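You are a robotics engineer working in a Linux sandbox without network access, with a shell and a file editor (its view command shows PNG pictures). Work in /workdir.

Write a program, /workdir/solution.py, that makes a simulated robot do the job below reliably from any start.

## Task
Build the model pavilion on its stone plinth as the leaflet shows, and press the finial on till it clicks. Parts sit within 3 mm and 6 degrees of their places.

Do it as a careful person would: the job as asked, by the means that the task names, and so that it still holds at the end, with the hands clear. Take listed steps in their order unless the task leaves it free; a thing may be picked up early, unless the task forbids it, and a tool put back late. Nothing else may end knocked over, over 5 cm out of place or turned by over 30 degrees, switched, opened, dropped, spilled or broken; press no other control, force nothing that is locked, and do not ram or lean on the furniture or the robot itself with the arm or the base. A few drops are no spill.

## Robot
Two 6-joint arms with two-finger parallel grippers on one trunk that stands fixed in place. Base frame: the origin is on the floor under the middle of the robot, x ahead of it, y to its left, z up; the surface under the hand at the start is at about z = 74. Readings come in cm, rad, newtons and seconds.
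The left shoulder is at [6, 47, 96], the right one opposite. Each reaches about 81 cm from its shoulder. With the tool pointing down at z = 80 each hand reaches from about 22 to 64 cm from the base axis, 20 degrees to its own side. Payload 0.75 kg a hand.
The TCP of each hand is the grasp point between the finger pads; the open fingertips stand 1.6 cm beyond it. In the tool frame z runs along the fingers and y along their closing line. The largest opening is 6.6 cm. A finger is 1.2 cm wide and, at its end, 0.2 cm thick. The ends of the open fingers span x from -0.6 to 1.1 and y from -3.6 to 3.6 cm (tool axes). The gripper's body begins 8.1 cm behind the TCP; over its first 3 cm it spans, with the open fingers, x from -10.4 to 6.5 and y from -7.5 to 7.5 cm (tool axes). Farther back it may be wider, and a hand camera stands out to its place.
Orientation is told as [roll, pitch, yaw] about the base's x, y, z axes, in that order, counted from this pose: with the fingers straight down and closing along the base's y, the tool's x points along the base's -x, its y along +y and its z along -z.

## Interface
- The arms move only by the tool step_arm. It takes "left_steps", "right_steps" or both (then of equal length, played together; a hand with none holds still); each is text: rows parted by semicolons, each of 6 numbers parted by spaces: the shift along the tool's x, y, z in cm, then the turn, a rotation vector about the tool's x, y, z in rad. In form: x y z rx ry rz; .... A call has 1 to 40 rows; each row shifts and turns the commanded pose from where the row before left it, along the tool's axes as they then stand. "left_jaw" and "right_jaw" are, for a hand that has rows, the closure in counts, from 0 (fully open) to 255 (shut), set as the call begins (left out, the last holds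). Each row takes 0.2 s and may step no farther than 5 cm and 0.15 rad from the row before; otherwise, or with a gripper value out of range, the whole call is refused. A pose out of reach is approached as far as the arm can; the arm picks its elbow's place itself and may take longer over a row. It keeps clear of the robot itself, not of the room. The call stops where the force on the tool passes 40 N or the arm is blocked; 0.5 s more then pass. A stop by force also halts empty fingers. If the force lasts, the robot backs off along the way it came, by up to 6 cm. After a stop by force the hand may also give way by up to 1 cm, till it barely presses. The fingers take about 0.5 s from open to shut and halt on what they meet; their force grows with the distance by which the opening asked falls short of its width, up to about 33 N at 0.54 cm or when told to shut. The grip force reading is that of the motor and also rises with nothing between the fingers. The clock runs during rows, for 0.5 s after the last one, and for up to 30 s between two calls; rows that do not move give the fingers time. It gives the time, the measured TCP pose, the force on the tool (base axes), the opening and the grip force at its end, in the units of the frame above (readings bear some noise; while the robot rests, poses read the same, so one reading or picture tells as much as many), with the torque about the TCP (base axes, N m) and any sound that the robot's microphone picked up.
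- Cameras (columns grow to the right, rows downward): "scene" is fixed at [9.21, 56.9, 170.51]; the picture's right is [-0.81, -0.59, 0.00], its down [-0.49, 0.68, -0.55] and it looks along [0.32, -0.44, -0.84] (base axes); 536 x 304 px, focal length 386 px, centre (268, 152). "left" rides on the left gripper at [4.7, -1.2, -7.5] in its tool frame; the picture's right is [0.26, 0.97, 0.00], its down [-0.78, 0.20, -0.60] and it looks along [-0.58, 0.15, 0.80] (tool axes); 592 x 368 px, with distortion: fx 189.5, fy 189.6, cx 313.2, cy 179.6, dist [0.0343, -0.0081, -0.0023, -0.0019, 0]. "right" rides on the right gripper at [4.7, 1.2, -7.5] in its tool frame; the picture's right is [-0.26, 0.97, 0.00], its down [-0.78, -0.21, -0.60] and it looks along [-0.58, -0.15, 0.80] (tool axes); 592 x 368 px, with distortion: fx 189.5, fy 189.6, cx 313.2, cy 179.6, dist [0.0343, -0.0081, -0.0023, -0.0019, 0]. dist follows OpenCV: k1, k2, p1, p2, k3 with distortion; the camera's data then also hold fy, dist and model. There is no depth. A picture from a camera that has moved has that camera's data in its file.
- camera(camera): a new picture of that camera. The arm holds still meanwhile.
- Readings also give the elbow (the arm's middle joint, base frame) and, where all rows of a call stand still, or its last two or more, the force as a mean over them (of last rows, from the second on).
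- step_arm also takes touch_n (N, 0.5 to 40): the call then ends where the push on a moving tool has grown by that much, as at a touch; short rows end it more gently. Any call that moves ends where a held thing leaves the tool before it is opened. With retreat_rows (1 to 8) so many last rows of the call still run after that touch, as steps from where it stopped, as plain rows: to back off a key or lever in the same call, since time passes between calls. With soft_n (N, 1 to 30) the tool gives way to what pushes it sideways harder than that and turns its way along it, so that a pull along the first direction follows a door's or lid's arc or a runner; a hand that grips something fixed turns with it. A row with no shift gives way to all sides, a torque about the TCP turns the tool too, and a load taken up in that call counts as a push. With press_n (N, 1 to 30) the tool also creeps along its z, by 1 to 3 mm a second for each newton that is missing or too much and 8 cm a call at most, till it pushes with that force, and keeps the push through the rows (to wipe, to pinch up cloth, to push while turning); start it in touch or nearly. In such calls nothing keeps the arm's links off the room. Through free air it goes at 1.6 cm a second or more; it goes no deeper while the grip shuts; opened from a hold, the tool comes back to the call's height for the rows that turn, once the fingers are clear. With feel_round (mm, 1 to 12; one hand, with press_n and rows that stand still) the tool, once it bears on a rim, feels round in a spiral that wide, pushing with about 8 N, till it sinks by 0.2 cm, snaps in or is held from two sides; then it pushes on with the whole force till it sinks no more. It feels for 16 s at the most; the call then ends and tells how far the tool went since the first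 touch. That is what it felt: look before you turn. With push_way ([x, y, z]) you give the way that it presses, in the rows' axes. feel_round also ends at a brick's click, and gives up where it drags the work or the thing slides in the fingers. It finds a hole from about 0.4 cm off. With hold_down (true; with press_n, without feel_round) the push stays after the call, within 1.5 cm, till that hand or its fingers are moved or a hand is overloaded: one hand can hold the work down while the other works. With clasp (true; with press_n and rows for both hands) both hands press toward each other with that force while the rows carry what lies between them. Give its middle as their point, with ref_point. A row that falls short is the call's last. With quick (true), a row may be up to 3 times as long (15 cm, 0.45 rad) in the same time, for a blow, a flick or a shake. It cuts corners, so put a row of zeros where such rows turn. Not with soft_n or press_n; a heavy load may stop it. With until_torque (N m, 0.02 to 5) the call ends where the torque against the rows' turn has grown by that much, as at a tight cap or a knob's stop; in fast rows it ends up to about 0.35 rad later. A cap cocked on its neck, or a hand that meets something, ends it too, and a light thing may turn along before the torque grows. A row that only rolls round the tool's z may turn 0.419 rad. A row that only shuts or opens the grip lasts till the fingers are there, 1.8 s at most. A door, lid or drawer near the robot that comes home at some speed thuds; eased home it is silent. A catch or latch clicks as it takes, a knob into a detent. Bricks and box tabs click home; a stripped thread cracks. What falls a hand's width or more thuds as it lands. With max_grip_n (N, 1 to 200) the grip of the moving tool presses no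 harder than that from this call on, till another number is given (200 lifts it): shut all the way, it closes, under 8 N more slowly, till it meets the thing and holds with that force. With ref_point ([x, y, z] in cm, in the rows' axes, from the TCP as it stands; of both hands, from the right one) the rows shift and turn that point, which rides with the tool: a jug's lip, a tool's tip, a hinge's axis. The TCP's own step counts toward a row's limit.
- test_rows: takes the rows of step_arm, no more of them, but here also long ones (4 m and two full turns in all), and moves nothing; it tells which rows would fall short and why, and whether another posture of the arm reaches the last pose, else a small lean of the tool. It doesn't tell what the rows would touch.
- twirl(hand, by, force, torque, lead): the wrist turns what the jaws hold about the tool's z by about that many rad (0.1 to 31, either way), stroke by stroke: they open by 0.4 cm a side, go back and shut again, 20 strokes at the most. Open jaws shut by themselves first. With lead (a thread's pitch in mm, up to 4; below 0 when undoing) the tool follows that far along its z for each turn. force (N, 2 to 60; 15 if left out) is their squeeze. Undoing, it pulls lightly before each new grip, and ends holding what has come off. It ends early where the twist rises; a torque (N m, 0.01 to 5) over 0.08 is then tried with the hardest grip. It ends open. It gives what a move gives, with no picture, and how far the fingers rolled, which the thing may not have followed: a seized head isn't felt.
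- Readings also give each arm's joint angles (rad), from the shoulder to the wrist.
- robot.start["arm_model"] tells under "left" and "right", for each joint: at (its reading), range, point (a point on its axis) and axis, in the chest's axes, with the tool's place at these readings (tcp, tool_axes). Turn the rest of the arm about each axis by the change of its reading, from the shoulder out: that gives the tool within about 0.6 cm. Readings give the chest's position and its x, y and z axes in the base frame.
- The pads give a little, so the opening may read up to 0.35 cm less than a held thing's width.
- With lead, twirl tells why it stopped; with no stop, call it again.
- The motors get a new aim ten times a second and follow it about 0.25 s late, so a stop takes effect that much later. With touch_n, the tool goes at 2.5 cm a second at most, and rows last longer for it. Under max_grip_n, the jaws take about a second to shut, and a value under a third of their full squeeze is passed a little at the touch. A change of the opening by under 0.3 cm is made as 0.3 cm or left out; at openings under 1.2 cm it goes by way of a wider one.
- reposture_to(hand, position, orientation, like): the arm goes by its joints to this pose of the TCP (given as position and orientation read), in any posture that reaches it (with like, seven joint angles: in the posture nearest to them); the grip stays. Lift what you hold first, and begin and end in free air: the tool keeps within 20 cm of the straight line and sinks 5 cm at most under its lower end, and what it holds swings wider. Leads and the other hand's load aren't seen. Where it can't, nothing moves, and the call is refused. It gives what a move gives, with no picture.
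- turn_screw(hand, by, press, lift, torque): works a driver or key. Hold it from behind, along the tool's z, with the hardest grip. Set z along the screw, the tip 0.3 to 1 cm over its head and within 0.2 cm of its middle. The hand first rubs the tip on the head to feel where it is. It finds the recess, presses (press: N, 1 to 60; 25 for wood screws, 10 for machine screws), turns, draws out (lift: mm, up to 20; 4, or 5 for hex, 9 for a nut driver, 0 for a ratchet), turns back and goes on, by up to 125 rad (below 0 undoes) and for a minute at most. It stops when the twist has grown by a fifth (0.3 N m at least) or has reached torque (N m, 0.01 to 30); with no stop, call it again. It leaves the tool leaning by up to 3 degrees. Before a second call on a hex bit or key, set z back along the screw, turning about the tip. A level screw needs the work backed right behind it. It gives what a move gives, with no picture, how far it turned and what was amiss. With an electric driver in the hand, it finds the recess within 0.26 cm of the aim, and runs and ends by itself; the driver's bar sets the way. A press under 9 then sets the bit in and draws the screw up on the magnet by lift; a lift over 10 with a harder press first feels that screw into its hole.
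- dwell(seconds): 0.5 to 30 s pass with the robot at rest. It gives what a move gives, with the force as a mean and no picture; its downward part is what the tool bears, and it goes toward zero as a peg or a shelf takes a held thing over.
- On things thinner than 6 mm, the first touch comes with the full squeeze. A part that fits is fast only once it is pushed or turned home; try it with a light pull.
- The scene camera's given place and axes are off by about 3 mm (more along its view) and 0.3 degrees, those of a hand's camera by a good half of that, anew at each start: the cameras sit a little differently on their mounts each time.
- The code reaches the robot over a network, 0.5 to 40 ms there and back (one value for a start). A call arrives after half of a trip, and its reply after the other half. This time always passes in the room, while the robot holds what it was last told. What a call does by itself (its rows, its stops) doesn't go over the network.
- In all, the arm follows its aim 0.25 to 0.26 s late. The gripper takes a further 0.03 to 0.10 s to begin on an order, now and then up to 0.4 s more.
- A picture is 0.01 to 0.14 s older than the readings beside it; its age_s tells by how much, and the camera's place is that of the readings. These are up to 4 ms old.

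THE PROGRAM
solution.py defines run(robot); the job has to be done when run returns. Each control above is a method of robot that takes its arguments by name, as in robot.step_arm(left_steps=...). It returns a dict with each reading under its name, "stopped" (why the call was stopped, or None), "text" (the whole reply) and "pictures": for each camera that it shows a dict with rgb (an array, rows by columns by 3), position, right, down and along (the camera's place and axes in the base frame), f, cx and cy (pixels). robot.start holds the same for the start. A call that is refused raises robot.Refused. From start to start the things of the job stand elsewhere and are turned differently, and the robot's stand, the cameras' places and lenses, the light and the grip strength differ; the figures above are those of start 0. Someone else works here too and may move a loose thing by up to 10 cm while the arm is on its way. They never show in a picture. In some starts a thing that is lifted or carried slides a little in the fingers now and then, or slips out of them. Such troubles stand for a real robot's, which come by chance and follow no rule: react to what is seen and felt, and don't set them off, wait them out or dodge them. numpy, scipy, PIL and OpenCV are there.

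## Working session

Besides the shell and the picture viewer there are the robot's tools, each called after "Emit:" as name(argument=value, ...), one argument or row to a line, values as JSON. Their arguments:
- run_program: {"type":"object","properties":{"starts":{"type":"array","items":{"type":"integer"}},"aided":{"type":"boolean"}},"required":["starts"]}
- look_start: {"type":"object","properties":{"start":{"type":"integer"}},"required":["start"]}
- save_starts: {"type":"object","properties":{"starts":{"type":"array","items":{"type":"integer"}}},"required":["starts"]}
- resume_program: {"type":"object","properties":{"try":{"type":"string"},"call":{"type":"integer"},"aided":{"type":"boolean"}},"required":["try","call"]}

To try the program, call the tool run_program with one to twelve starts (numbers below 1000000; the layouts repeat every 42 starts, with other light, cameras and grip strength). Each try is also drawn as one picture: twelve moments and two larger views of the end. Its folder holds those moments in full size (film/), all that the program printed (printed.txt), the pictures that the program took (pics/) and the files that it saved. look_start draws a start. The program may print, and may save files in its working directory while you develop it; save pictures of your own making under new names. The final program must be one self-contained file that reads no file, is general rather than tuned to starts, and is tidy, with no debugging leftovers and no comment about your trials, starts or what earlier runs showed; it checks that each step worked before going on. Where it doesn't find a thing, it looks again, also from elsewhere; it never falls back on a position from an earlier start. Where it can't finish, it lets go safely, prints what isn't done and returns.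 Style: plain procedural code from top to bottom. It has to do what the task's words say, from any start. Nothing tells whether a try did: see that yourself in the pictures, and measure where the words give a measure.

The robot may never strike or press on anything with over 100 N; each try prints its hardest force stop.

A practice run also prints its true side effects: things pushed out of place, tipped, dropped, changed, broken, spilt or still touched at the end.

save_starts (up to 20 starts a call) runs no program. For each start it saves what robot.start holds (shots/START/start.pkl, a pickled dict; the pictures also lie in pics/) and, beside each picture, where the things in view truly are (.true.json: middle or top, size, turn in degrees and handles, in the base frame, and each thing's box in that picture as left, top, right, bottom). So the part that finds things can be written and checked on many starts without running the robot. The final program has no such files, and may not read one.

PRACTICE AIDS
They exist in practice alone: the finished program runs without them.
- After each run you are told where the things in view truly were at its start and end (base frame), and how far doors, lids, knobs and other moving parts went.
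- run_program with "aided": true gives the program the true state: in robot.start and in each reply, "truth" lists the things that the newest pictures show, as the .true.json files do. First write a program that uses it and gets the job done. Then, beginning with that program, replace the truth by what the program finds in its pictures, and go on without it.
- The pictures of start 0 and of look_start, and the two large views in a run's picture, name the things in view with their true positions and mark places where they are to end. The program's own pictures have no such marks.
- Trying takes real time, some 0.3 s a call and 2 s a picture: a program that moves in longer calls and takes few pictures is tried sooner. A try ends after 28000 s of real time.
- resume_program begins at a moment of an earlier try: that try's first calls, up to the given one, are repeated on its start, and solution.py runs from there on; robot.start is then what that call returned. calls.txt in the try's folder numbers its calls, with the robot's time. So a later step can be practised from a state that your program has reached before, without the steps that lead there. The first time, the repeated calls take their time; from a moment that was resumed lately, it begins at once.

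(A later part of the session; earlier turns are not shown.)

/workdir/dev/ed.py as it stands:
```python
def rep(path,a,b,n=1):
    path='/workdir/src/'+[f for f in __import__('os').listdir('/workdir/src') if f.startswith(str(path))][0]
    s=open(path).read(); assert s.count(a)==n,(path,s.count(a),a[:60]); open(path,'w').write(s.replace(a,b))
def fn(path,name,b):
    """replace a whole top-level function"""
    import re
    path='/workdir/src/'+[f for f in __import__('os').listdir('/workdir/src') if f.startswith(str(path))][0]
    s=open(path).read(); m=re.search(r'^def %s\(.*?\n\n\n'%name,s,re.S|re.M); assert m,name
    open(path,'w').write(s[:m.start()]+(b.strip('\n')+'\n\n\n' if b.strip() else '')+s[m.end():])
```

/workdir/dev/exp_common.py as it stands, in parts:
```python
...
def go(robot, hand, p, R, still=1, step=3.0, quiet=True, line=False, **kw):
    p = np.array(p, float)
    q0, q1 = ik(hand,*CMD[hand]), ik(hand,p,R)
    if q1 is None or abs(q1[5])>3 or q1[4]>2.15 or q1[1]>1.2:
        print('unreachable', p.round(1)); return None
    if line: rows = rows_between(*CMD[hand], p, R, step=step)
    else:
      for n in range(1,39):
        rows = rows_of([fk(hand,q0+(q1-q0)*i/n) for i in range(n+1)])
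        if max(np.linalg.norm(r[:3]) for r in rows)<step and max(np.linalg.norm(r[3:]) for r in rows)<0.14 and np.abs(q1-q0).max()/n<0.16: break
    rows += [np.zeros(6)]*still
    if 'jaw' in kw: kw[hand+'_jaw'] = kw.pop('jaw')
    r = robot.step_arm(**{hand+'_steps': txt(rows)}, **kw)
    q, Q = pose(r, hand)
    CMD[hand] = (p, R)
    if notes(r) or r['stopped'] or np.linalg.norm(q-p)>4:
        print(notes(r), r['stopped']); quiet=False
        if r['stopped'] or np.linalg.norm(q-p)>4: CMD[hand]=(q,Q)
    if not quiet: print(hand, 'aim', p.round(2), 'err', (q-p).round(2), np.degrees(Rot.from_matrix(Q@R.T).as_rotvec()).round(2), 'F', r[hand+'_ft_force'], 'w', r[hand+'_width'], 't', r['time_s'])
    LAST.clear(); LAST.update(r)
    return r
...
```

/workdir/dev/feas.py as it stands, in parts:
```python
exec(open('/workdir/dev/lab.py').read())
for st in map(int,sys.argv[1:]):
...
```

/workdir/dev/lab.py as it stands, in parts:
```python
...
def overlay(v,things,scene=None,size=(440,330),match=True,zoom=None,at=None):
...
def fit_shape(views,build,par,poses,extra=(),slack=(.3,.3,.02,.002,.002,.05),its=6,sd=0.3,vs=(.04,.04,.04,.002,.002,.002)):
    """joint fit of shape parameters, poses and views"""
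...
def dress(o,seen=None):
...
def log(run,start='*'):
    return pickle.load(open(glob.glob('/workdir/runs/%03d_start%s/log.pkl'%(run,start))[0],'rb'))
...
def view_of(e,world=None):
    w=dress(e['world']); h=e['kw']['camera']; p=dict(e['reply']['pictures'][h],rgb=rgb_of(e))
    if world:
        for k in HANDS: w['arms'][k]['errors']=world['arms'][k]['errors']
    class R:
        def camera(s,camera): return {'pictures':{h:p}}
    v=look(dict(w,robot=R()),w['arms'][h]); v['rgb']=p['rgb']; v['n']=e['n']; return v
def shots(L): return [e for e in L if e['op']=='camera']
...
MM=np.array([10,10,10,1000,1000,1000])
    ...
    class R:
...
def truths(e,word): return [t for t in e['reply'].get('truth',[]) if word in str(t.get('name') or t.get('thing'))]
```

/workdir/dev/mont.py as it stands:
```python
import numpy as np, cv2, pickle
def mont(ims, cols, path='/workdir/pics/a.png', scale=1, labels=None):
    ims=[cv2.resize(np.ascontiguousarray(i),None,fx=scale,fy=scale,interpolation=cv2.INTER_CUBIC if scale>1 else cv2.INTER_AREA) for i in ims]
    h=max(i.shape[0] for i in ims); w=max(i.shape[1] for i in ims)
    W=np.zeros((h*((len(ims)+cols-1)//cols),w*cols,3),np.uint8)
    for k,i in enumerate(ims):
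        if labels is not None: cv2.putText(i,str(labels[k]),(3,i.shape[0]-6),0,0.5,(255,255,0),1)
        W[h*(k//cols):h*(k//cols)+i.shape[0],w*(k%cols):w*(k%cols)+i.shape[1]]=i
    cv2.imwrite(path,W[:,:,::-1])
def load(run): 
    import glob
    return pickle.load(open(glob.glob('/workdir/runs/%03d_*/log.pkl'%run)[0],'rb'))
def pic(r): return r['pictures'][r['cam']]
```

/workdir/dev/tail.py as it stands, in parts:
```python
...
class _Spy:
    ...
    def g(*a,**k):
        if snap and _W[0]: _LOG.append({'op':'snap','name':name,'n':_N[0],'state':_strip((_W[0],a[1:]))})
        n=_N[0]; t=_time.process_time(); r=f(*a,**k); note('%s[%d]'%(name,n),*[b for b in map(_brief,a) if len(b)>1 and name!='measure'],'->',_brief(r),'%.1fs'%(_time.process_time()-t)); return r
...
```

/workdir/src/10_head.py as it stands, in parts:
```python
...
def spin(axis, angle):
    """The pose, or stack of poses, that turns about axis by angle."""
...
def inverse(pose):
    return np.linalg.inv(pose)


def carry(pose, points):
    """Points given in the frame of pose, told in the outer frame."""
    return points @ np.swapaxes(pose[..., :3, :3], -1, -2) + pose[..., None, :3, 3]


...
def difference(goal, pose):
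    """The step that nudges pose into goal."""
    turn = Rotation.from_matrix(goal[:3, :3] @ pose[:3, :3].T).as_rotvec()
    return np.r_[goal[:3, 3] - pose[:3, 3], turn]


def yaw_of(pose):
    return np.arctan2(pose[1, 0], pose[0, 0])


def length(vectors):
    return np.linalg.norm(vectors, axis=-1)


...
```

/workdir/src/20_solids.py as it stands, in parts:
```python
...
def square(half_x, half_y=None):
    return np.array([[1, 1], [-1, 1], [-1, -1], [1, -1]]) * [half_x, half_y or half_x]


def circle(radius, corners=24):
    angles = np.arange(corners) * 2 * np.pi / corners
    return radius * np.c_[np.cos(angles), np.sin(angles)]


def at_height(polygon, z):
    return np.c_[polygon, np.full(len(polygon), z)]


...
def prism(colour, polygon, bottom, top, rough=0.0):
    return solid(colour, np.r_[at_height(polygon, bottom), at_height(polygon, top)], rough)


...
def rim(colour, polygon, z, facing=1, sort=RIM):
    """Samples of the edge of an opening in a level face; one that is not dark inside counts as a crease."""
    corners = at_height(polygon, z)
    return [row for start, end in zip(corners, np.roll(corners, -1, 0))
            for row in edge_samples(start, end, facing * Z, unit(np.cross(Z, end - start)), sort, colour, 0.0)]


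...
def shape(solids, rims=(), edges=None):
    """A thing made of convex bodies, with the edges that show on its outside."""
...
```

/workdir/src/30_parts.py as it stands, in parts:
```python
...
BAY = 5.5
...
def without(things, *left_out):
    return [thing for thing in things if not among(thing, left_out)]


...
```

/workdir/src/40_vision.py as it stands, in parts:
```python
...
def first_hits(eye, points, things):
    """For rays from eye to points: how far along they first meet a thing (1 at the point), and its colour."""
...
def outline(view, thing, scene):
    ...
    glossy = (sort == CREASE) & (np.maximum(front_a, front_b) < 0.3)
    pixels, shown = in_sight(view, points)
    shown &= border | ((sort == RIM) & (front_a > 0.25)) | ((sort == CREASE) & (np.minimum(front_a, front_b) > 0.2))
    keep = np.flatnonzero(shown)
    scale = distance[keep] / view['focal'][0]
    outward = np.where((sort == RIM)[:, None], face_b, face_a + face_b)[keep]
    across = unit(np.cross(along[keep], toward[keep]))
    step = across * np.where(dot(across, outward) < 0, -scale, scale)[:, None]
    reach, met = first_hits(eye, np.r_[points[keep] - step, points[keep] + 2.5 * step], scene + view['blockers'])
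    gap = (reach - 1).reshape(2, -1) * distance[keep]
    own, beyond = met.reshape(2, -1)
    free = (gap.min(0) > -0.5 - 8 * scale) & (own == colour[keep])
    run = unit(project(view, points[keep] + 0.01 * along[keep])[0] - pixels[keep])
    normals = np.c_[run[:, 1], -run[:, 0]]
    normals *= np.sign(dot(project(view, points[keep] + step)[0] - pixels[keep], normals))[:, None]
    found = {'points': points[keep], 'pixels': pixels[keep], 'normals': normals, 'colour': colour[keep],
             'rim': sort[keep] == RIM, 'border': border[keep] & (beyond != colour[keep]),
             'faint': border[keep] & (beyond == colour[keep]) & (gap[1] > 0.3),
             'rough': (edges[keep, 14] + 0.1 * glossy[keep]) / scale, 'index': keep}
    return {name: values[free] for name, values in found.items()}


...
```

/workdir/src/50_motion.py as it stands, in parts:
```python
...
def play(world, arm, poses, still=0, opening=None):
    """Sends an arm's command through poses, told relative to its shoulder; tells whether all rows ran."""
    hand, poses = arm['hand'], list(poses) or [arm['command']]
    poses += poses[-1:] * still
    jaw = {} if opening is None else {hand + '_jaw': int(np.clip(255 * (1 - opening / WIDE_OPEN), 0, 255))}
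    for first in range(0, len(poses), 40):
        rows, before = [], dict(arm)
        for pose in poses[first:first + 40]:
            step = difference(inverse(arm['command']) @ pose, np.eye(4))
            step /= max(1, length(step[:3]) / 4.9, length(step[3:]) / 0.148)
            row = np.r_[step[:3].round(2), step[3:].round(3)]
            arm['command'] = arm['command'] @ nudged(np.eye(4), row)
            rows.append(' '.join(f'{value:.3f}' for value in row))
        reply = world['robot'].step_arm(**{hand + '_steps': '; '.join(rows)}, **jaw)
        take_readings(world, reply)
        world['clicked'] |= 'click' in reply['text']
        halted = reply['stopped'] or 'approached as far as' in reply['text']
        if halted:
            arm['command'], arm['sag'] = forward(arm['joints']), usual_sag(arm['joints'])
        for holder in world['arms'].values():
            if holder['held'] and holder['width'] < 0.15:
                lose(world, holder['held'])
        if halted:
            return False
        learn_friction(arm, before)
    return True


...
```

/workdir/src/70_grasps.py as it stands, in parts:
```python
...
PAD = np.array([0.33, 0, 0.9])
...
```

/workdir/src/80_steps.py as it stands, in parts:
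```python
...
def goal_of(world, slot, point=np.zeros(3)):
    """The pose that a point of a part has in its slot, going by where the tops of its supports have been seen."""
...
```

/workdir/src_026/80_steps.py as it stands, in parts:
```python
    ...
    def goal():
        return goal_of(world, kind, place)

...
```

View /workdir/pics/a.png

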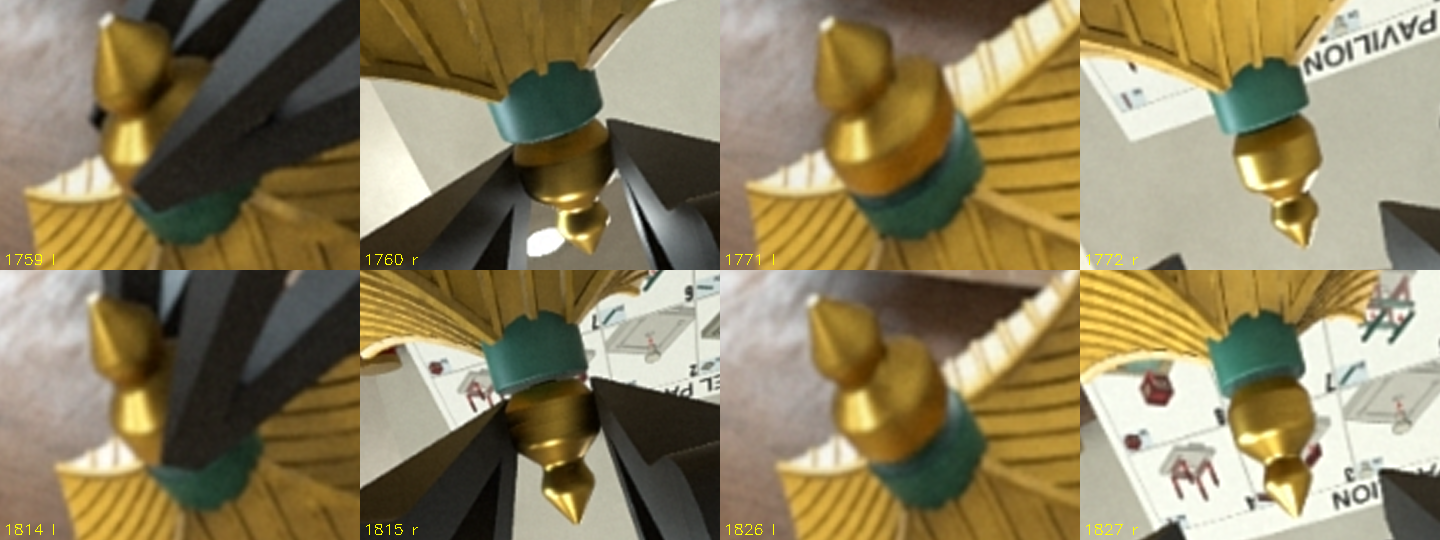

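```bash
cd /workdir/dev && cat > t.py <<'E'
exec(open('/workdir/dev/lab.py').read())
import re,collections
first=1
for st in 14,37,17,7,5,8,3,6:
    L=log(27,st); print(st,[(e['n'],m[7:]) for e in L if 'reply' in e for m in re.findall('heard.*',e['reply']['text'])])
    for n in [e['n'] for e in L if e['op']=='note' and e['text'].startswith('  press 4')][:{14:6,37:2}.get(st,1)]:
        o=[]
        for e in L:
            if e['op']=='fit' and e['n']==n:
                arm=[a for a in e['world']['arms'].values() if a['held']][0]; g=inverse(arm['grip']); pad=carry(g,PAD[None])[0]
            if 'reply' in e and n-2<=e['n']<=n+13:
              if e['op']=='step_arm' and n<e['n']<n+8:
                f=e['reply'][arm['hand']+'_ft_force']; o.append('%.0f%s%s'%(f[2],'*'*('snap' in e['reply']['text']),'!'*bool(e['reply']['stopped'])))
              elif e['op']=='camera':
                a,b=truths(e,'finial'),truths(e,'small')
                if a and first: print(a); first=0
                if a and b and e['kw']['camera']=='right': k=[k for k in a[0] if 'mid' in k or 'pos' in k or 'cent' in k][0]; o.append(str(np.subtract(a[0][k],b[0][k])))
        print('  ',n,' '.join(o),'toolz',g[2,2].round(2),'toolx',g[2,0].round(2),'pad',pad[2].round(2),length(pad[:2]).round(2))
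E
python3 t.py
```

```text
14 []
   1760 5 13 17 25 36 0! -3 toolz -0.1 toolx -0.99 pad 1.04 0.46
   1815 4 8 12 21 28 2! -1 toolz -0.49 toolx -0.87 pad 0.77 0.21
   1940 5 7 17 23 36 2! -2 toolz -0.64 toolx -0.77 pad 0.83 0.01
   2064 3 6 13 20 29 2! -1 toolz -0.68 toolx -0.73 pad 0.76 0.2
   2110 4 7 12 19 29 2! -2 toolz -0.54 toolx -0.84 pad 0.76 0.08
   2163 4 9 13 23 35 2! -1 toolz -0.33 toolx -0.94 pad 0.73 0.54
37 [(1185, 'snap')]
[{'name': 'roof finial', 'centre': [31.3, -4.3, 99.8], 'size': [2.3, 2.3, 3.5], 'yaw': 167.0, 'tilt': 1, 'foot_top_z': [98.1, 101.6]}]
   1125 4 9 17 25 36 0! -2 toolz 0.02 toolx -1.0 pad 0.91 0.04
   1181 [0.  0.  3.8] 4 6 13 22* 36 2! -3 toolz -0.32 toolx -0.94 pad 0.78 0.57
17 [(1450, 'snap')]
   1447 4 8 12* 21 34 2! -3 toolz 0.01 toolx -1.0 pad 0.96 0.14
7 [(1293, 'snap'), (1344, 'pop')]
   1290 [ 0.  -0.1  3.7] 4 8 19* 28 40 3! -2 [0.  0.  3.6] toolz -0.01 toolx -1.0 pad 0.84 0.06
5 [(982, 'snap'), (1199, 'thud')]
   978 4 8 14 21* 29 1! -4 toolz -0.16 toolx -0.99 pad 0.89 0.2
8 [(1443, 'snap'), (1528, 'thud')]
   1440 4 8 20* 29 1! -3 -1 toolz 0.01 toolx -1.0 pad 0.89 0.23
3 [(1150, 'snap'), (1332, 'thud')]
   1147 2 7 12* 21 32 1! -2 toolz -0.13 toolx -0.99 pad 0.86 0.18
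6 [(1164, 'snap'), (1382, 'thud')]
   1161 4 8 12* 24 36 1! -3 toolz 0.03 toolx -1.0 pad 0.92 0.15
```

```bash
cd /workdir/dev && cat > att.py <<'E'
"""att.py run kind starts: each attempt: grasp, shares before, where it stopped, miss afterwards (goal frame)"""
exec(open('/workdir/dev/lab.py').read())
import re
note=lambda *a:None
f=lambda x,p=1:' '.join('%5.*f'%(p,v) for v in x)
run=int(sys.argv[1]); kind=sys.argv[2].replace('_',' ')
for st in map(int,sys.argv[3:]):
    L=log(run,st); slot=None; low=[]; res=''; sh=''
    for e in L:
        if e['op']=='snap' and e['name']=='seat':
            slot=e['state'][1][1]; name=slot['kind'] if slot['kind']!='beam' else 'upper' if slot['support']=='beam' else 'lower'
            if name!=kind: slot=None
        if not slot: continue
        if e['op']=='note':
            t=e['text']
            if t.startswith('  lower'): last=[float(x) for x in re.findall(r'-?\d+\.?\d*(?:e[-+]?\d+)?',t)[:6]]
            if t.startswith('lower['): low.append(last[:3]); res+='v' if 'True' in t else 'x'
            if t.startswith('measure[') and not low: sh=re.search(r'-> \[(.*)\]',t)[1]; n0=e['n']-1
        if e['op']=='fit' and low:
            w=dress(e['world']); arm=[a for a in w['arms'].values() if a['held']]
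            if arm:
                arm=arm[0]; g=inverse(arm['grip']); goal=goal_of(w,slot); R=spin(Z,yaw_of(goal))[:3,:3]; d=-(difference(goal,arm['held']['pose']).reshape(2,3)@R).ravel()*MM
                print('%2d %4d-%4d'%(st,n0,e['n']-1),'%-2s'%res,'pad',f(carry(g,PAD[None])[0,::2]),'z',f((R.T@(goal@g)[:3,2])),'|',f(map(float,sh.split()),2),'|',f(d[:3]),f(d[3:],0))
            low=[]; res=''
E
python3 att.py 27 upper 0 3 5 6 7 8 14 17 37
```

```text
 0  551- 590 x  pad   0.0   0.5 z   0.8  -0.0  -0.6 |  0.79  0.88  0.64 |  -1.3   2.2  13.0   -30    24    33
 0  597- 622 x  pad  -0.0   0.5 z   0.8  -0.0  -0.6 |  0.52  0.42  0.61 |  -1.7  -5.3  13.3    -2     5   -10
 0  626- 655 x  pad  -0.1   0.4 z   0.8  -0.0  -0.6 |  0.72  0.74  0.64 |  -2.9  -0.7   9.0   -11   -73   -28
 0  665- 692 x  pad  -0.1   0.5 z   0.9  -0.0  -0.5 |  0.73  0.69  0.72 |   0.5   0.4  10.6    -9    58    -3
 0  697- 711 x  pad  -0.2   0.4 z   0.9  -0.0  -0.4 |  0.62  0.52  0.73 |   0.2  -1.2   8.4   -10   -53   -27
 0  715- 733 x  pad  -0.2   0.4 z   0.9  -0.0  -0.4 |  0.67  0.38  0.71 |  -0.1  -0.4   8.6     4   -50     2
 0  778- 832 vx pad  -0.0   0.5 z   0.9  -0.0  -0.5 |  0.68  0.89  0.70 |   2.9   1.3   5.6    -4   129     2
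 0  839- 875 x  pad   0.2   0.4 z   0.9  -0.0  -0.5 |  0.78  0.62  0.68 |  -6.3  -0.9   9.6   -67    -2     6
 0  880- 904 x  pad  -0.1   0.8 z   0.9   0.0  -0.4 |  0.58  0.27  0.47 |   0.6  -0.3  11.5   -12    69     8
 0  953- 980 x  pad  -0.7   0.4 z   0.8  -0.0  -0.6 |  0.80  0.78  0.53 |  -0.2  -7.6  10.4    25    68    -9
 0  985-1029 x  pad   0.3   0.8 z   0.9  -0.0  -0.5 |  0.55  0.69  0.49 |   0.2  -0.9  15.6   -44     2    57
 0 1036-1068 vx pad   0.1   0.4 z   0.9  -0.0  -0.5 |  0.68  0.55  0.50 |  -0.3  -4.5   4.4   -14    -3   -27
 0 1114-1153 x  pad   0.0   0.6 z  -0.6  -0.0  -0.8 |  0.76  0.62  0.71 |   3.1   0.8  12.0   -23    -4    50
 0 1160-1205 x  pad   0.0   0.6 z  -0.6   0.0  -0.8 |  0.70  0.71  0.41 |  -1.7  -4.8  11.6   -37    66    32
 0 1210-1249 x  pad   0.0   0.7 z  -0.6  -0.0  -0.8 |  0.68  0.70  0.49 |  -0.1  -3.4   9.1   -18    63    33
 0 1259-1311 vv pad  -0.1   3.5 z  -0.5   0.1  -0.9 |  0.72  0.63  0.62 |  -2.1   4.8   1.8   -95   142    30
 0 1317-1350 vx pad   0.1   3.5 z  -0.4   0.0  -0.9 |  0.57  0.65  0.44 |   0.4  -3.8   6.2    19   140    -8
 0 1355-1376 x  pad   0.2   3.5 z  -0.4   0.0  -0.9 |  0.74  0.71  0.67 |  -2.5   5.0   6.4    10    51    51
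 0 1385-1437 vv pad   0.6   4.3 z  -0.5   0.1  -0.9 |  0.64  0.56  0.73 |  -1.4   4.5   4.7     9    14     3
 3  708- 755 vx pad  -0.1   0.4 z   0.6  -0.0  -0.8 |  0.86  0.75  0.83 |   0.4  -0.1   4.4    16    37     5
 3  760- 806 vx pad  -0.2   0.4 z   0.6  -0.0  -0.8 |  0.84  0.76  0.82 |   0.6  -0.5   6.2    17     3    -0
 3  812- 856 vx pad  -0.2   0.4 z   0.7  -0.0  -0.7 |  0.78  0.73  0.82 |   0.7   0.0   6.8    15     6    16
 3  866- 899 vx pad  -0.2   0.5 z   0.7  -0.0  -0.7 |  0.76  0.71  0.69 |   0.4   0.7  -0.3    25   -10     2
 3  924- 971 vx pad   0.1   0.4 z   0.3   0.0  -0.9 |  0.87  0.82  0.79 |   0.4   0.1   0.1     6    -1     3
 5  539- 579 vx pad   0.1   0.3 z  -0.3   0.0  -0.9 |  0.83  0.78  0.71 |   0.2   1.0   0.4    -2     7   -16
 5  608- 634 vx pad  -0.0   0.6 z  -0.1   0.0  -1.0 |  0.91  0.83  0.63 |   0.1   0.2   0.4     9    -1    -0
 6  765- 787 vx pad   0.1   0.4 z  -0.1   0.0  -1.0 |  0.80  0.70  0.77 |   0.0   1.0   4.0    20   -23    -0
 6  832- 858 vx pad  -0.1   0.5 z   0.7  -0.0  -0.7 |  0.66  0.76  0.86 |  -1.9  -0.1   6.2    12  -104     8
 6  862- 899 vx pad  -0.1   0.4 z   0.7   0.0  -0.7 |  0.65  0.77  0.86 |   0.2  -0.9  -0.5   -14     3    -2
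 6  926- 949 vx pad   0.0   0.4 z   0.1  -0.0  -1.0 |  0.93  0.87  0.77 |  -0.2  -0.3  -0.0    16    -5     0
 7  883- 934 vx pad  -0.3   0.5 z  -0.8  -0.0  -0.6 |  0.62  0.71  0.87 |  -0.2   1.4  -0.2   -15    -9   -25
 7  976-1021 x  pad   0.0   0.5 z  -0.2  -0.0  -1.0 |  0.75  0.68  0.82 |  -0.2   0.3   9.5    10     5    17
 7 1028-1069 vx pad   0.0   0.7 z  -0.1   0.0  -1.0 |  0.82  0.74  0.79 |  -0.8   0.3   0.6   -13     1     1
 8  656- 693 vx pad   0.0   0.4 z   0.6  -0.0  -0.8 |  0.77  0.67  0.75 |  -0.6   1.2   6.5    -5     1    22
 8  699- 745 vx pad  -0.0   0.4 z   0.6  -0.0  -0.8 |  0.66  0.63  0.76 |  -0.3   0.1   5.2     2     2     5
 8  820- 864 vx pad  -0.1   0.4 z   0.5  -0.0  -0.9 |  0.86  0.70  0.77 |  -1.3  -0.4   3.0    10   -58     6
 8  869- 913 vx pad  -0.1   0.5 z   0.6  -0.0  -0.8 |  0.83  0.66  0.77 |  -0.2  -0.3   6.0    16   -10     2
 8  919- 971 vx pad  -0.1   0.4 z   0.7  -0.0  -0.7 |  0.73  0.63  0.75 |  -0.1  -1.4   4.9    36    -1    34
 8  998-1033 vx pad  -0.1   0.4 z  -0.5   0.0  -0.9 |  0.85  0.58  0.84 |   0.1   0.2   4.2    12    67    -8
 8 1037-1103 vx pad  -0.0   0.5 z  -0.6  -0.0  -0.8 |  0.85  0.65  0.83 |  -0.6   1.1   5.8    23    23     6
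 8 1110-1129 vx pad  -0.0   0.5 z  -0.6   0.0  -0.8 |  0.75  0.64  0.83 |   0.6   0.6   4.2    15    57   -22
 8 1138-1169 x  pad  -0.0   0.5 z  -0.5   0.0  -0.8 |  0.67  0.56  0.82 |  -0.6   0.3  11.1     0    76    -3
 8 1175-1215 vx pad  -0.0   0.5 z  -0.5   0.0  -0.8 |  0.70  0.62  0.81 |   0.1   1.6   3.0     9    63   -25
 8 1220-1258 vx pad   0.0   0.6 z  -0.6   0.0  -0.8 |  0.71  0.63  0.82 |  -0.3  -0.1  -0.7   -29    21    -5
14  855- 894 vx pad  -0.0   0.5 z  -0.6   0.0  -0.8 |  0.86  0.75  0.82 |  -0.5  -0.0   3.8     6    62     9
14  898- 935 vx pad  -0.0   0.5 z  -0.6   0.0  -0.8 |  0.85  0.75  0.82 |   0.2   0.1   3.2    -9    52    -2
14  939- 965 vx pad  -0.0   0.5 z  -0.6   0.0  -0.8 |  0.86  0.72  0.82 |   0.8  -0.9   4.5   -25    45     2
14  974-1011 vx pad  -0.0   0.5 z  -0.6   0.0  -0.8 |  0.85  0.77  0.83 |   0.1  -0.2  -0.6     5    -2     2
14 1039-1063 vx pad   0.1   0.4 z   0.8  -0.0  -0.7 |  0.74  0.93  0.84 |  -0.1  -0.6   3.9     2   -62   -13
14 1068-1104 x  pad   0.1   0.4 z   0.8  -0.0  -0.6 |  0.79  0.91  0.86 |   0.4   0.5  10.3   -13   -37    -2
14 1108-1150 vx pad   0.0   0.4 z   0.8  -0.0  -0.6 |  0.79  0.93  0.86 |   1.0  -0.8   7.0    11   -30   -17
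14 1162-1200 vx pad   0.0   0.4 z   0.8  -0.0  -0.6 |  0.75  0.88  0.83 |   1.4  -0.2   3.9   -10   -62    -9
14 1205-1247 vx pad  -0.0   0.5 z   0.8  -0.0  -0.6 |  0.80  0.91  0.82 |   1.6  -0.7   7.4   -12    10   -14
14 1253-1274 x  pad   0.1   0.5 z   0.9  -0.0  -0.4 |  0.67  0.78  0.81 |   1.2  -1.1   9.8   -23    69   -41
14 1303-1335 vx pad   3.8   0.7 z   0.1  -0.0  -1.0 |  0.75  0.72  0.88 |   0.4   0.4   4.1    -6    66   -19
14 1340-1369 x  pad   3.7   0.6 z   0.1   0.0  -1.0 |  0.84  0.73  0.90 |  -1.6  -0.5   6.7   -44  -101    -1
14 1373-1402 vx pad   3.7   0.6 z   0.1   0.0  -1.0 |  0.78  0.70  0.90 |  -0.9   1.5   6.9   -12     6   -16
14 1411-1445 x  pad   3.6   0.5 z   0.2  -0.0  -1.0 |  0.78  0.69  0.87 |   2.2 -10.9  11.7     5     9   -84
14 1450-1508 vx pad   3.7   0.7 z   0.3  -0.0  -1.0 |  0.74  0.66  0.90 |  -1.4   0.9   6.4   -33    12    -6
14 1513-1542 vx pad   3.8   0.8 z   0.4  -0.0  -0.9 |  0.74  0.65  0.87 |   0.3   0.6   3.8   -38    69    -8
14 1551-1589 vx pad   3.8   0.7 z   0.5  -0.1  -0.9 |  0.84  0.65  0.89 |  -0.1  -1.9   1.1    30     9    26
17  911- 937 x  pad   0.0   0.4 z   0.7  -0.0  -0.7 |  0.74  0.84  0.85 |  -1.9   1.0   9.7     6   -56    25
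17  943- 985 vx pad  -0.1   0.4 z   0.7  -0.0  -0.7 |  0.68  0.87  0.86 |  -1.0   0.0   3.4   -14   -51     4
17  991-1025 x  pad  -0.1   0.4 z   0.8  -0.0  -0.6 |  0.72  0.89  0.88 |  -0.6  -0.1  11.2     0    60     4
17 1037-1068 vx pad   0.2   0.5 z   0.8  -0.0  -0.6 |  0.77  0.87  0.81 |   0.1  -1.4   7.1    -7    -2    12
17 1072-1099 vx pad   0.0   0.7 z   0.9  -0.0  -0.5 |  0.74  0.83  0.79 |   0.7  -0.7   1.3     9     1     4
17 1141-1185 vx pad  -0.3   0.8 z  -0.8  -0.0  -0.7 |  0.81  0.84  0.92 |   1.4  -1.0   6.7     5    -8    31
17 1190-1222 vx pad  -0.3   0.7 z  -0.8  -0.0  -0.6 |  0.80  0.84  0.94 |   0.6  -1.1  -1.5    22    28   -19
37  533- 560 vx pad   0.1   0.5 z   0.0   0.0  -1.0 |  0.93  0.84  0.79 |  -0.6   0.9   6.7    18     2    -4
37  565- 598 vx pad   0.1   0.5 z   0.1   0.0  -1.0 |  0.91  0.83  0.79 |  -0.2  -0.8  -0.1    27     6     2
37  623- 643 x  pad  -0.1   0.3 z   0.7  -0.0  -0.7 |  0.61  0.94  0.77 |  -0.6   0.8   8.3   -13   -16   -10
37  647- 675 vx pad  -0.0   0.4 z   0.7  -0.0  -0.7 |  0.63  0.88  0.77 |  -0.5  -0.8   3.6     8   -57    -6
37  679- 723 vx pad  -0.1   0.5 z   0.8  -0.0  -0.6 |  0.58  0.91  0.78 |   1.7  -0.7   7.0   -25     8   -19
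37  736- 764 vx pad   0.0   0.3 z   0.8  -0.0  -0.6 |  0.57  0.90  0.80 |  -2.3  -1.1   5.2   -23    -0    21
37  808- 878 vv pad   0.2   1.5 z   0.6   0.0  -0.8 |  0.86  0.65  0.83 |  -2.9  -8.2  -7.8     5    -9    13
37  884- 930 vx pad   0.2   3.5 z   0.6   0.0  -0.8 |  0.61  0.63  0.86 |  -0.8  -4.1   3.8    54   -15     5
```

```bash
cd /workdir/dev && cat > t.py <<'E'
exec(open('/workdir/dev/lab.py').read())
note=lambda *a:None
ims=[];lab=[]
for st,n in (3,806),(8,745),(14,894),(37,560):
    L=log(27,st); w=dress([e for e in L if e['op']=='fit' and e['n']==n+1][0]['world']); part=[a['held'] for a in w['arms'].values() if a['held']][0]
    for e in shots(L):
        if e['n'] in(n,n+1):
            v=view_of(dict(e,world=w))
            for x in -5.5,5.5:
                ims.append(overlay(v,[part]+[t for t in w['things'] if t['kind']=='beam' and t is not part],w['things'],(390,270),at=carry(part['pose'],np.r_[at_height(square(1.3),0),at_height(square(1.3),2)]+[x,0,0]))); lab.append('%d %d %+d'%(st,e['n'],x))
    print(st,n,[(t['foot_top_z'],t['tilt']) for e in shots(L) if e['n'] in(n,n+1) for t in truths(e,'beam') if t['foot_top_z'][1]>86.75])
mont(ims,4,labels=lab)
E
python3 t.py
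```

```text
3 806 []
8 745 []
14 894 [([85.1, 87.5], 176), ([85.1, 87.5], 176)]
37 560 []
```

View /workdir/pics/a.png

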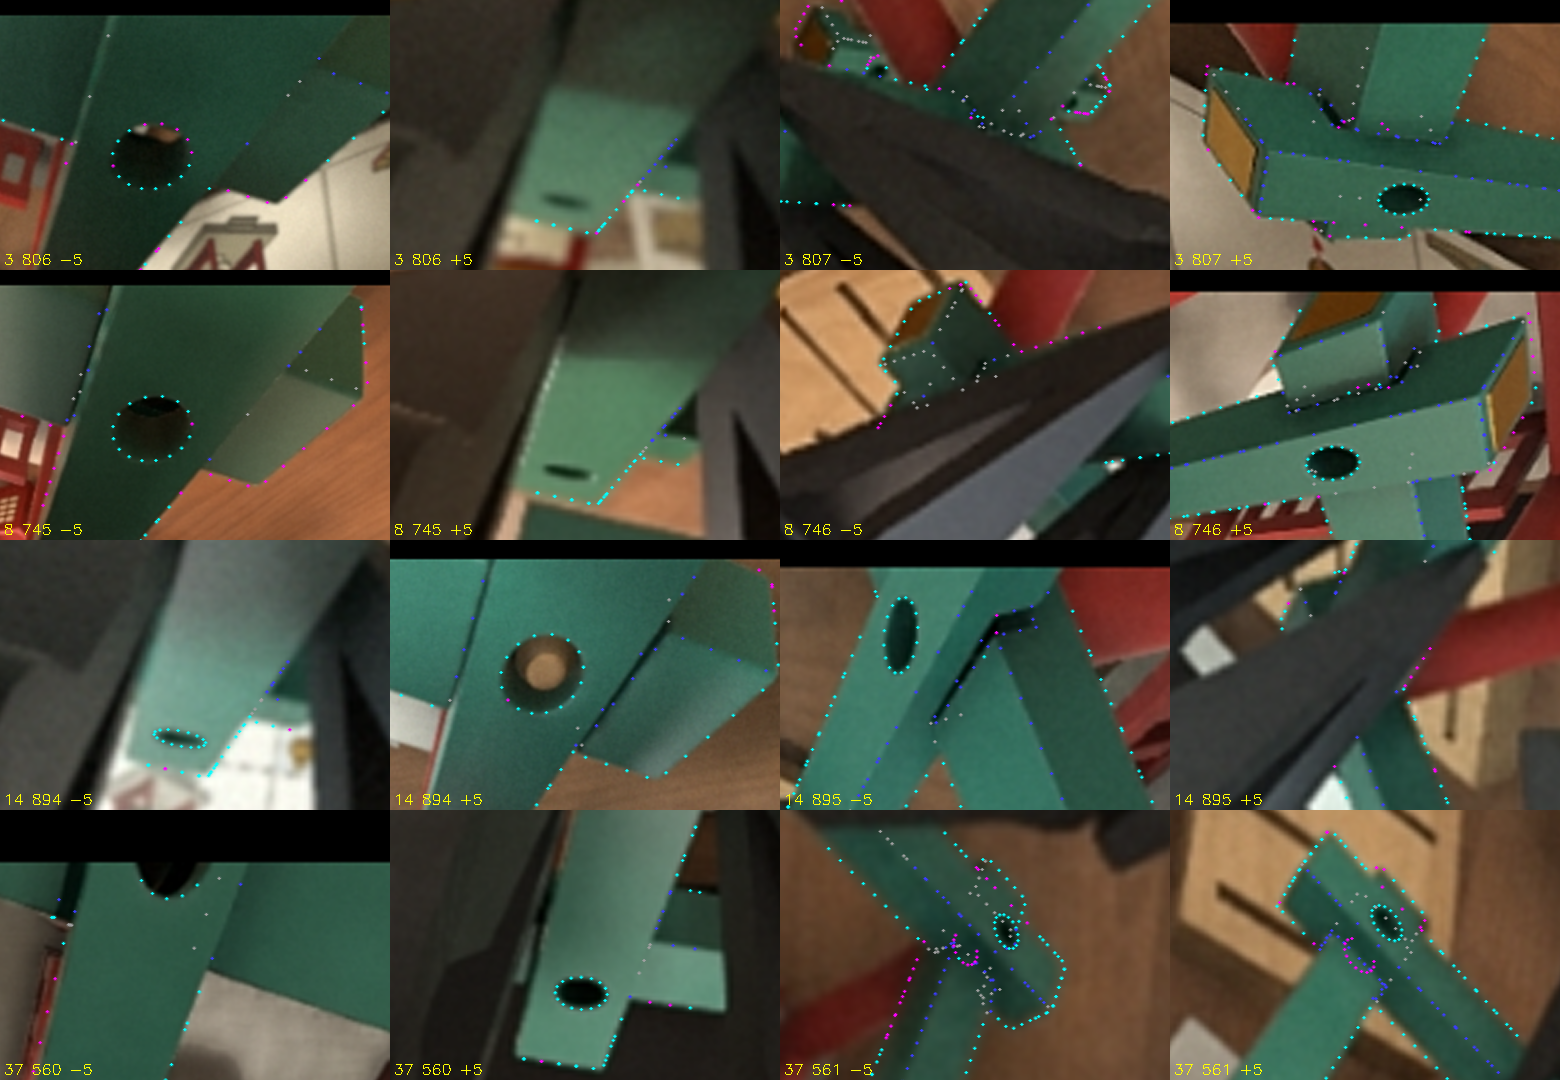

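```bash
cd /workdir/dev && python3 - <<'E'
from ed import *
rep(40,"""    reach, met = first_hits(eye, np.r_[points[keep] - step, points[keep] + 2.5 * step], scene + view['blockers'])
    gap = (reach - 1).reshape(2, -1) * distance[keep]
    own, beyond = met.reshape(2, -1)
    free = (gap.min(0) > -0.5 - 8 * scale) & (own == colour[keep])
""","""    reach, met = first_hits(eye, np.vstack([points[keep] + k * step for k in (-1, 0.3, 2.5)]), scene + view['blockers'])
    gap = (reach - 1).reshape(3, -1) * distance[keep]
    own, _, beyond = met.reshape(3, -1)
    free = (gap.min(0) > -0.5 - 8 * scale) & (gap[1] > -0.05 - 1.5 * scale) & (own == colour[keep])
""")
rep(40,"(beyond == colour[keep]) & (gap[1] > 0.3)","(beyond == colour[keep]) & (gap[2] > 0.3)")
E
cat > t.py <<'E'
exec(open('/workdir/dev/lab.py').read())
def build(l,w,h,n,d,r):
    return shape([prism('green',square(l,w),0,d),prism('green',square(5.5-n,w),0,h),*(prism('green',square((l-5.5-n)/2,w)+[s*(l+5.5+n)/2,0],0,h) for s in(-1,1))],[rim('green',circle(r,16)+[x,0],z,f) for x in(-BAY,BAY) for z,f in((d,1),(0,-1))])
for st,ns in (3,(708,924)),(8,(656,998)),(14,(855,1039)),(37,(533,623)),(5,(539,608)),(6,(765,926)),(17,(911,1141)):
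  L=log(27,st)
  for n in ns:
    w=dress([e for e in L if e['op']=='fit' and e['n']==n+1][0]['world'])
    V=[view_of(dict(e,world=w)) for e in shots(L) if e['n'] in(n,n+1)]
    B=[t for t in w['things'] if t['kind']=='beam' and t['pose'][2,3]>80]
    fit_shape(V,build,dict(l=7.6,w=.8,h=1.4,n=.86,d=.7,r=.42),[t['pose'] for t in B],without(w['things'],*B),slack=(.1,.1,.1,.01,.01,.01),sd=.1,vs=(.1,.1,.1,.004,.004,.004))
E
python3 t.py | sed 's/(0.00[0-9])//g; s/\[[^]]*\]$//'
```

```text
l=7.587(0.010), w=0.795, h=1.376, n=0.871, d=0.656(0.010), r=0.431 med px 0.12 agree [0.83, 0.78, 0.87] 
l=7.589(0.014), w=0.797, h=1.388(0.010), n=0.879(0.011), d=0.663(0.016), r=0.428 med px 0.14 agree [0.85, 0.66, 0.83, 0.86] 
l=7.580(0.010), w=0.787, h=1.342, n=0.879, d=0.647, r=0.433 med px 0.16 agree [0.57, 0.78, 0.42] 
l=7.534(0.010), w=0.783, h=1.377, n=0.839, d=0.638(0.012), r=0.420 med px 0.14 agree [0.64, 0.64, 0.87, 0.8] 
l=7.560(0.012), w=0.799, h=1.364, n=0.866, d=0.663, r=0.430 med px 0.12 agree [0.87, 0.93, 0.75] 
l=7.594, w=0.796, h=1.388, n=0.895, d=0.646(0.013), r=0.435 med px 0.14 agree [0.91, 0.91, 0.69, 0.75] 
l=7.563(0.011), w=0.795, h=1.355(0.012), n=0.862, d=0.656(0.023), r=0.442 med px 0.13 agree [0.95, 0.8, 0.76] 
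l=7.587, w=0.788, h=1.378, n=0.861, d=0.670(0.011), r=0.419 med px 0.13 agree [0.84, 0.59, 0.93, 0.81] 
l=7.572(0.013), w=0.795, h=1.367, n=0.867, d=0.646(0.013), r=0.436 med px 0.13 agree [0.85, 0.79, 0.67] 
l=7.546(0.010), w=0.797, h=1.376, n=0.854, d=0.658(0.017), r=0.438 med px 0.13 agree [0.8, 0.85, 0.76, 0.69] 
l=7.592(0.012), w=0.794, h=1.372, n=0.877, d=0.670(0.016), r=0.440 med px 0.17 agree [0.79, 0.74, 0.78] 
l=7.508, w=0.795, h=1.373, n=0.865, d=0.676(0.016), r=0.438 med px 0.13 agree [0.95, 0.73, 0.86, 0.99] 
l=7.590, w=0.793, h=1.382, n=0.862, d=0.677, r=0.431 med px 0.12 agree [0.78, 0.72, 0.87] 
l=7.595(0.011), w=0.794, h=1.385, n=0.854, d=0.667(0.014), r=0.432 med px 0.13 agree [0.96, 0.95, 0.94, 0.84] 
```

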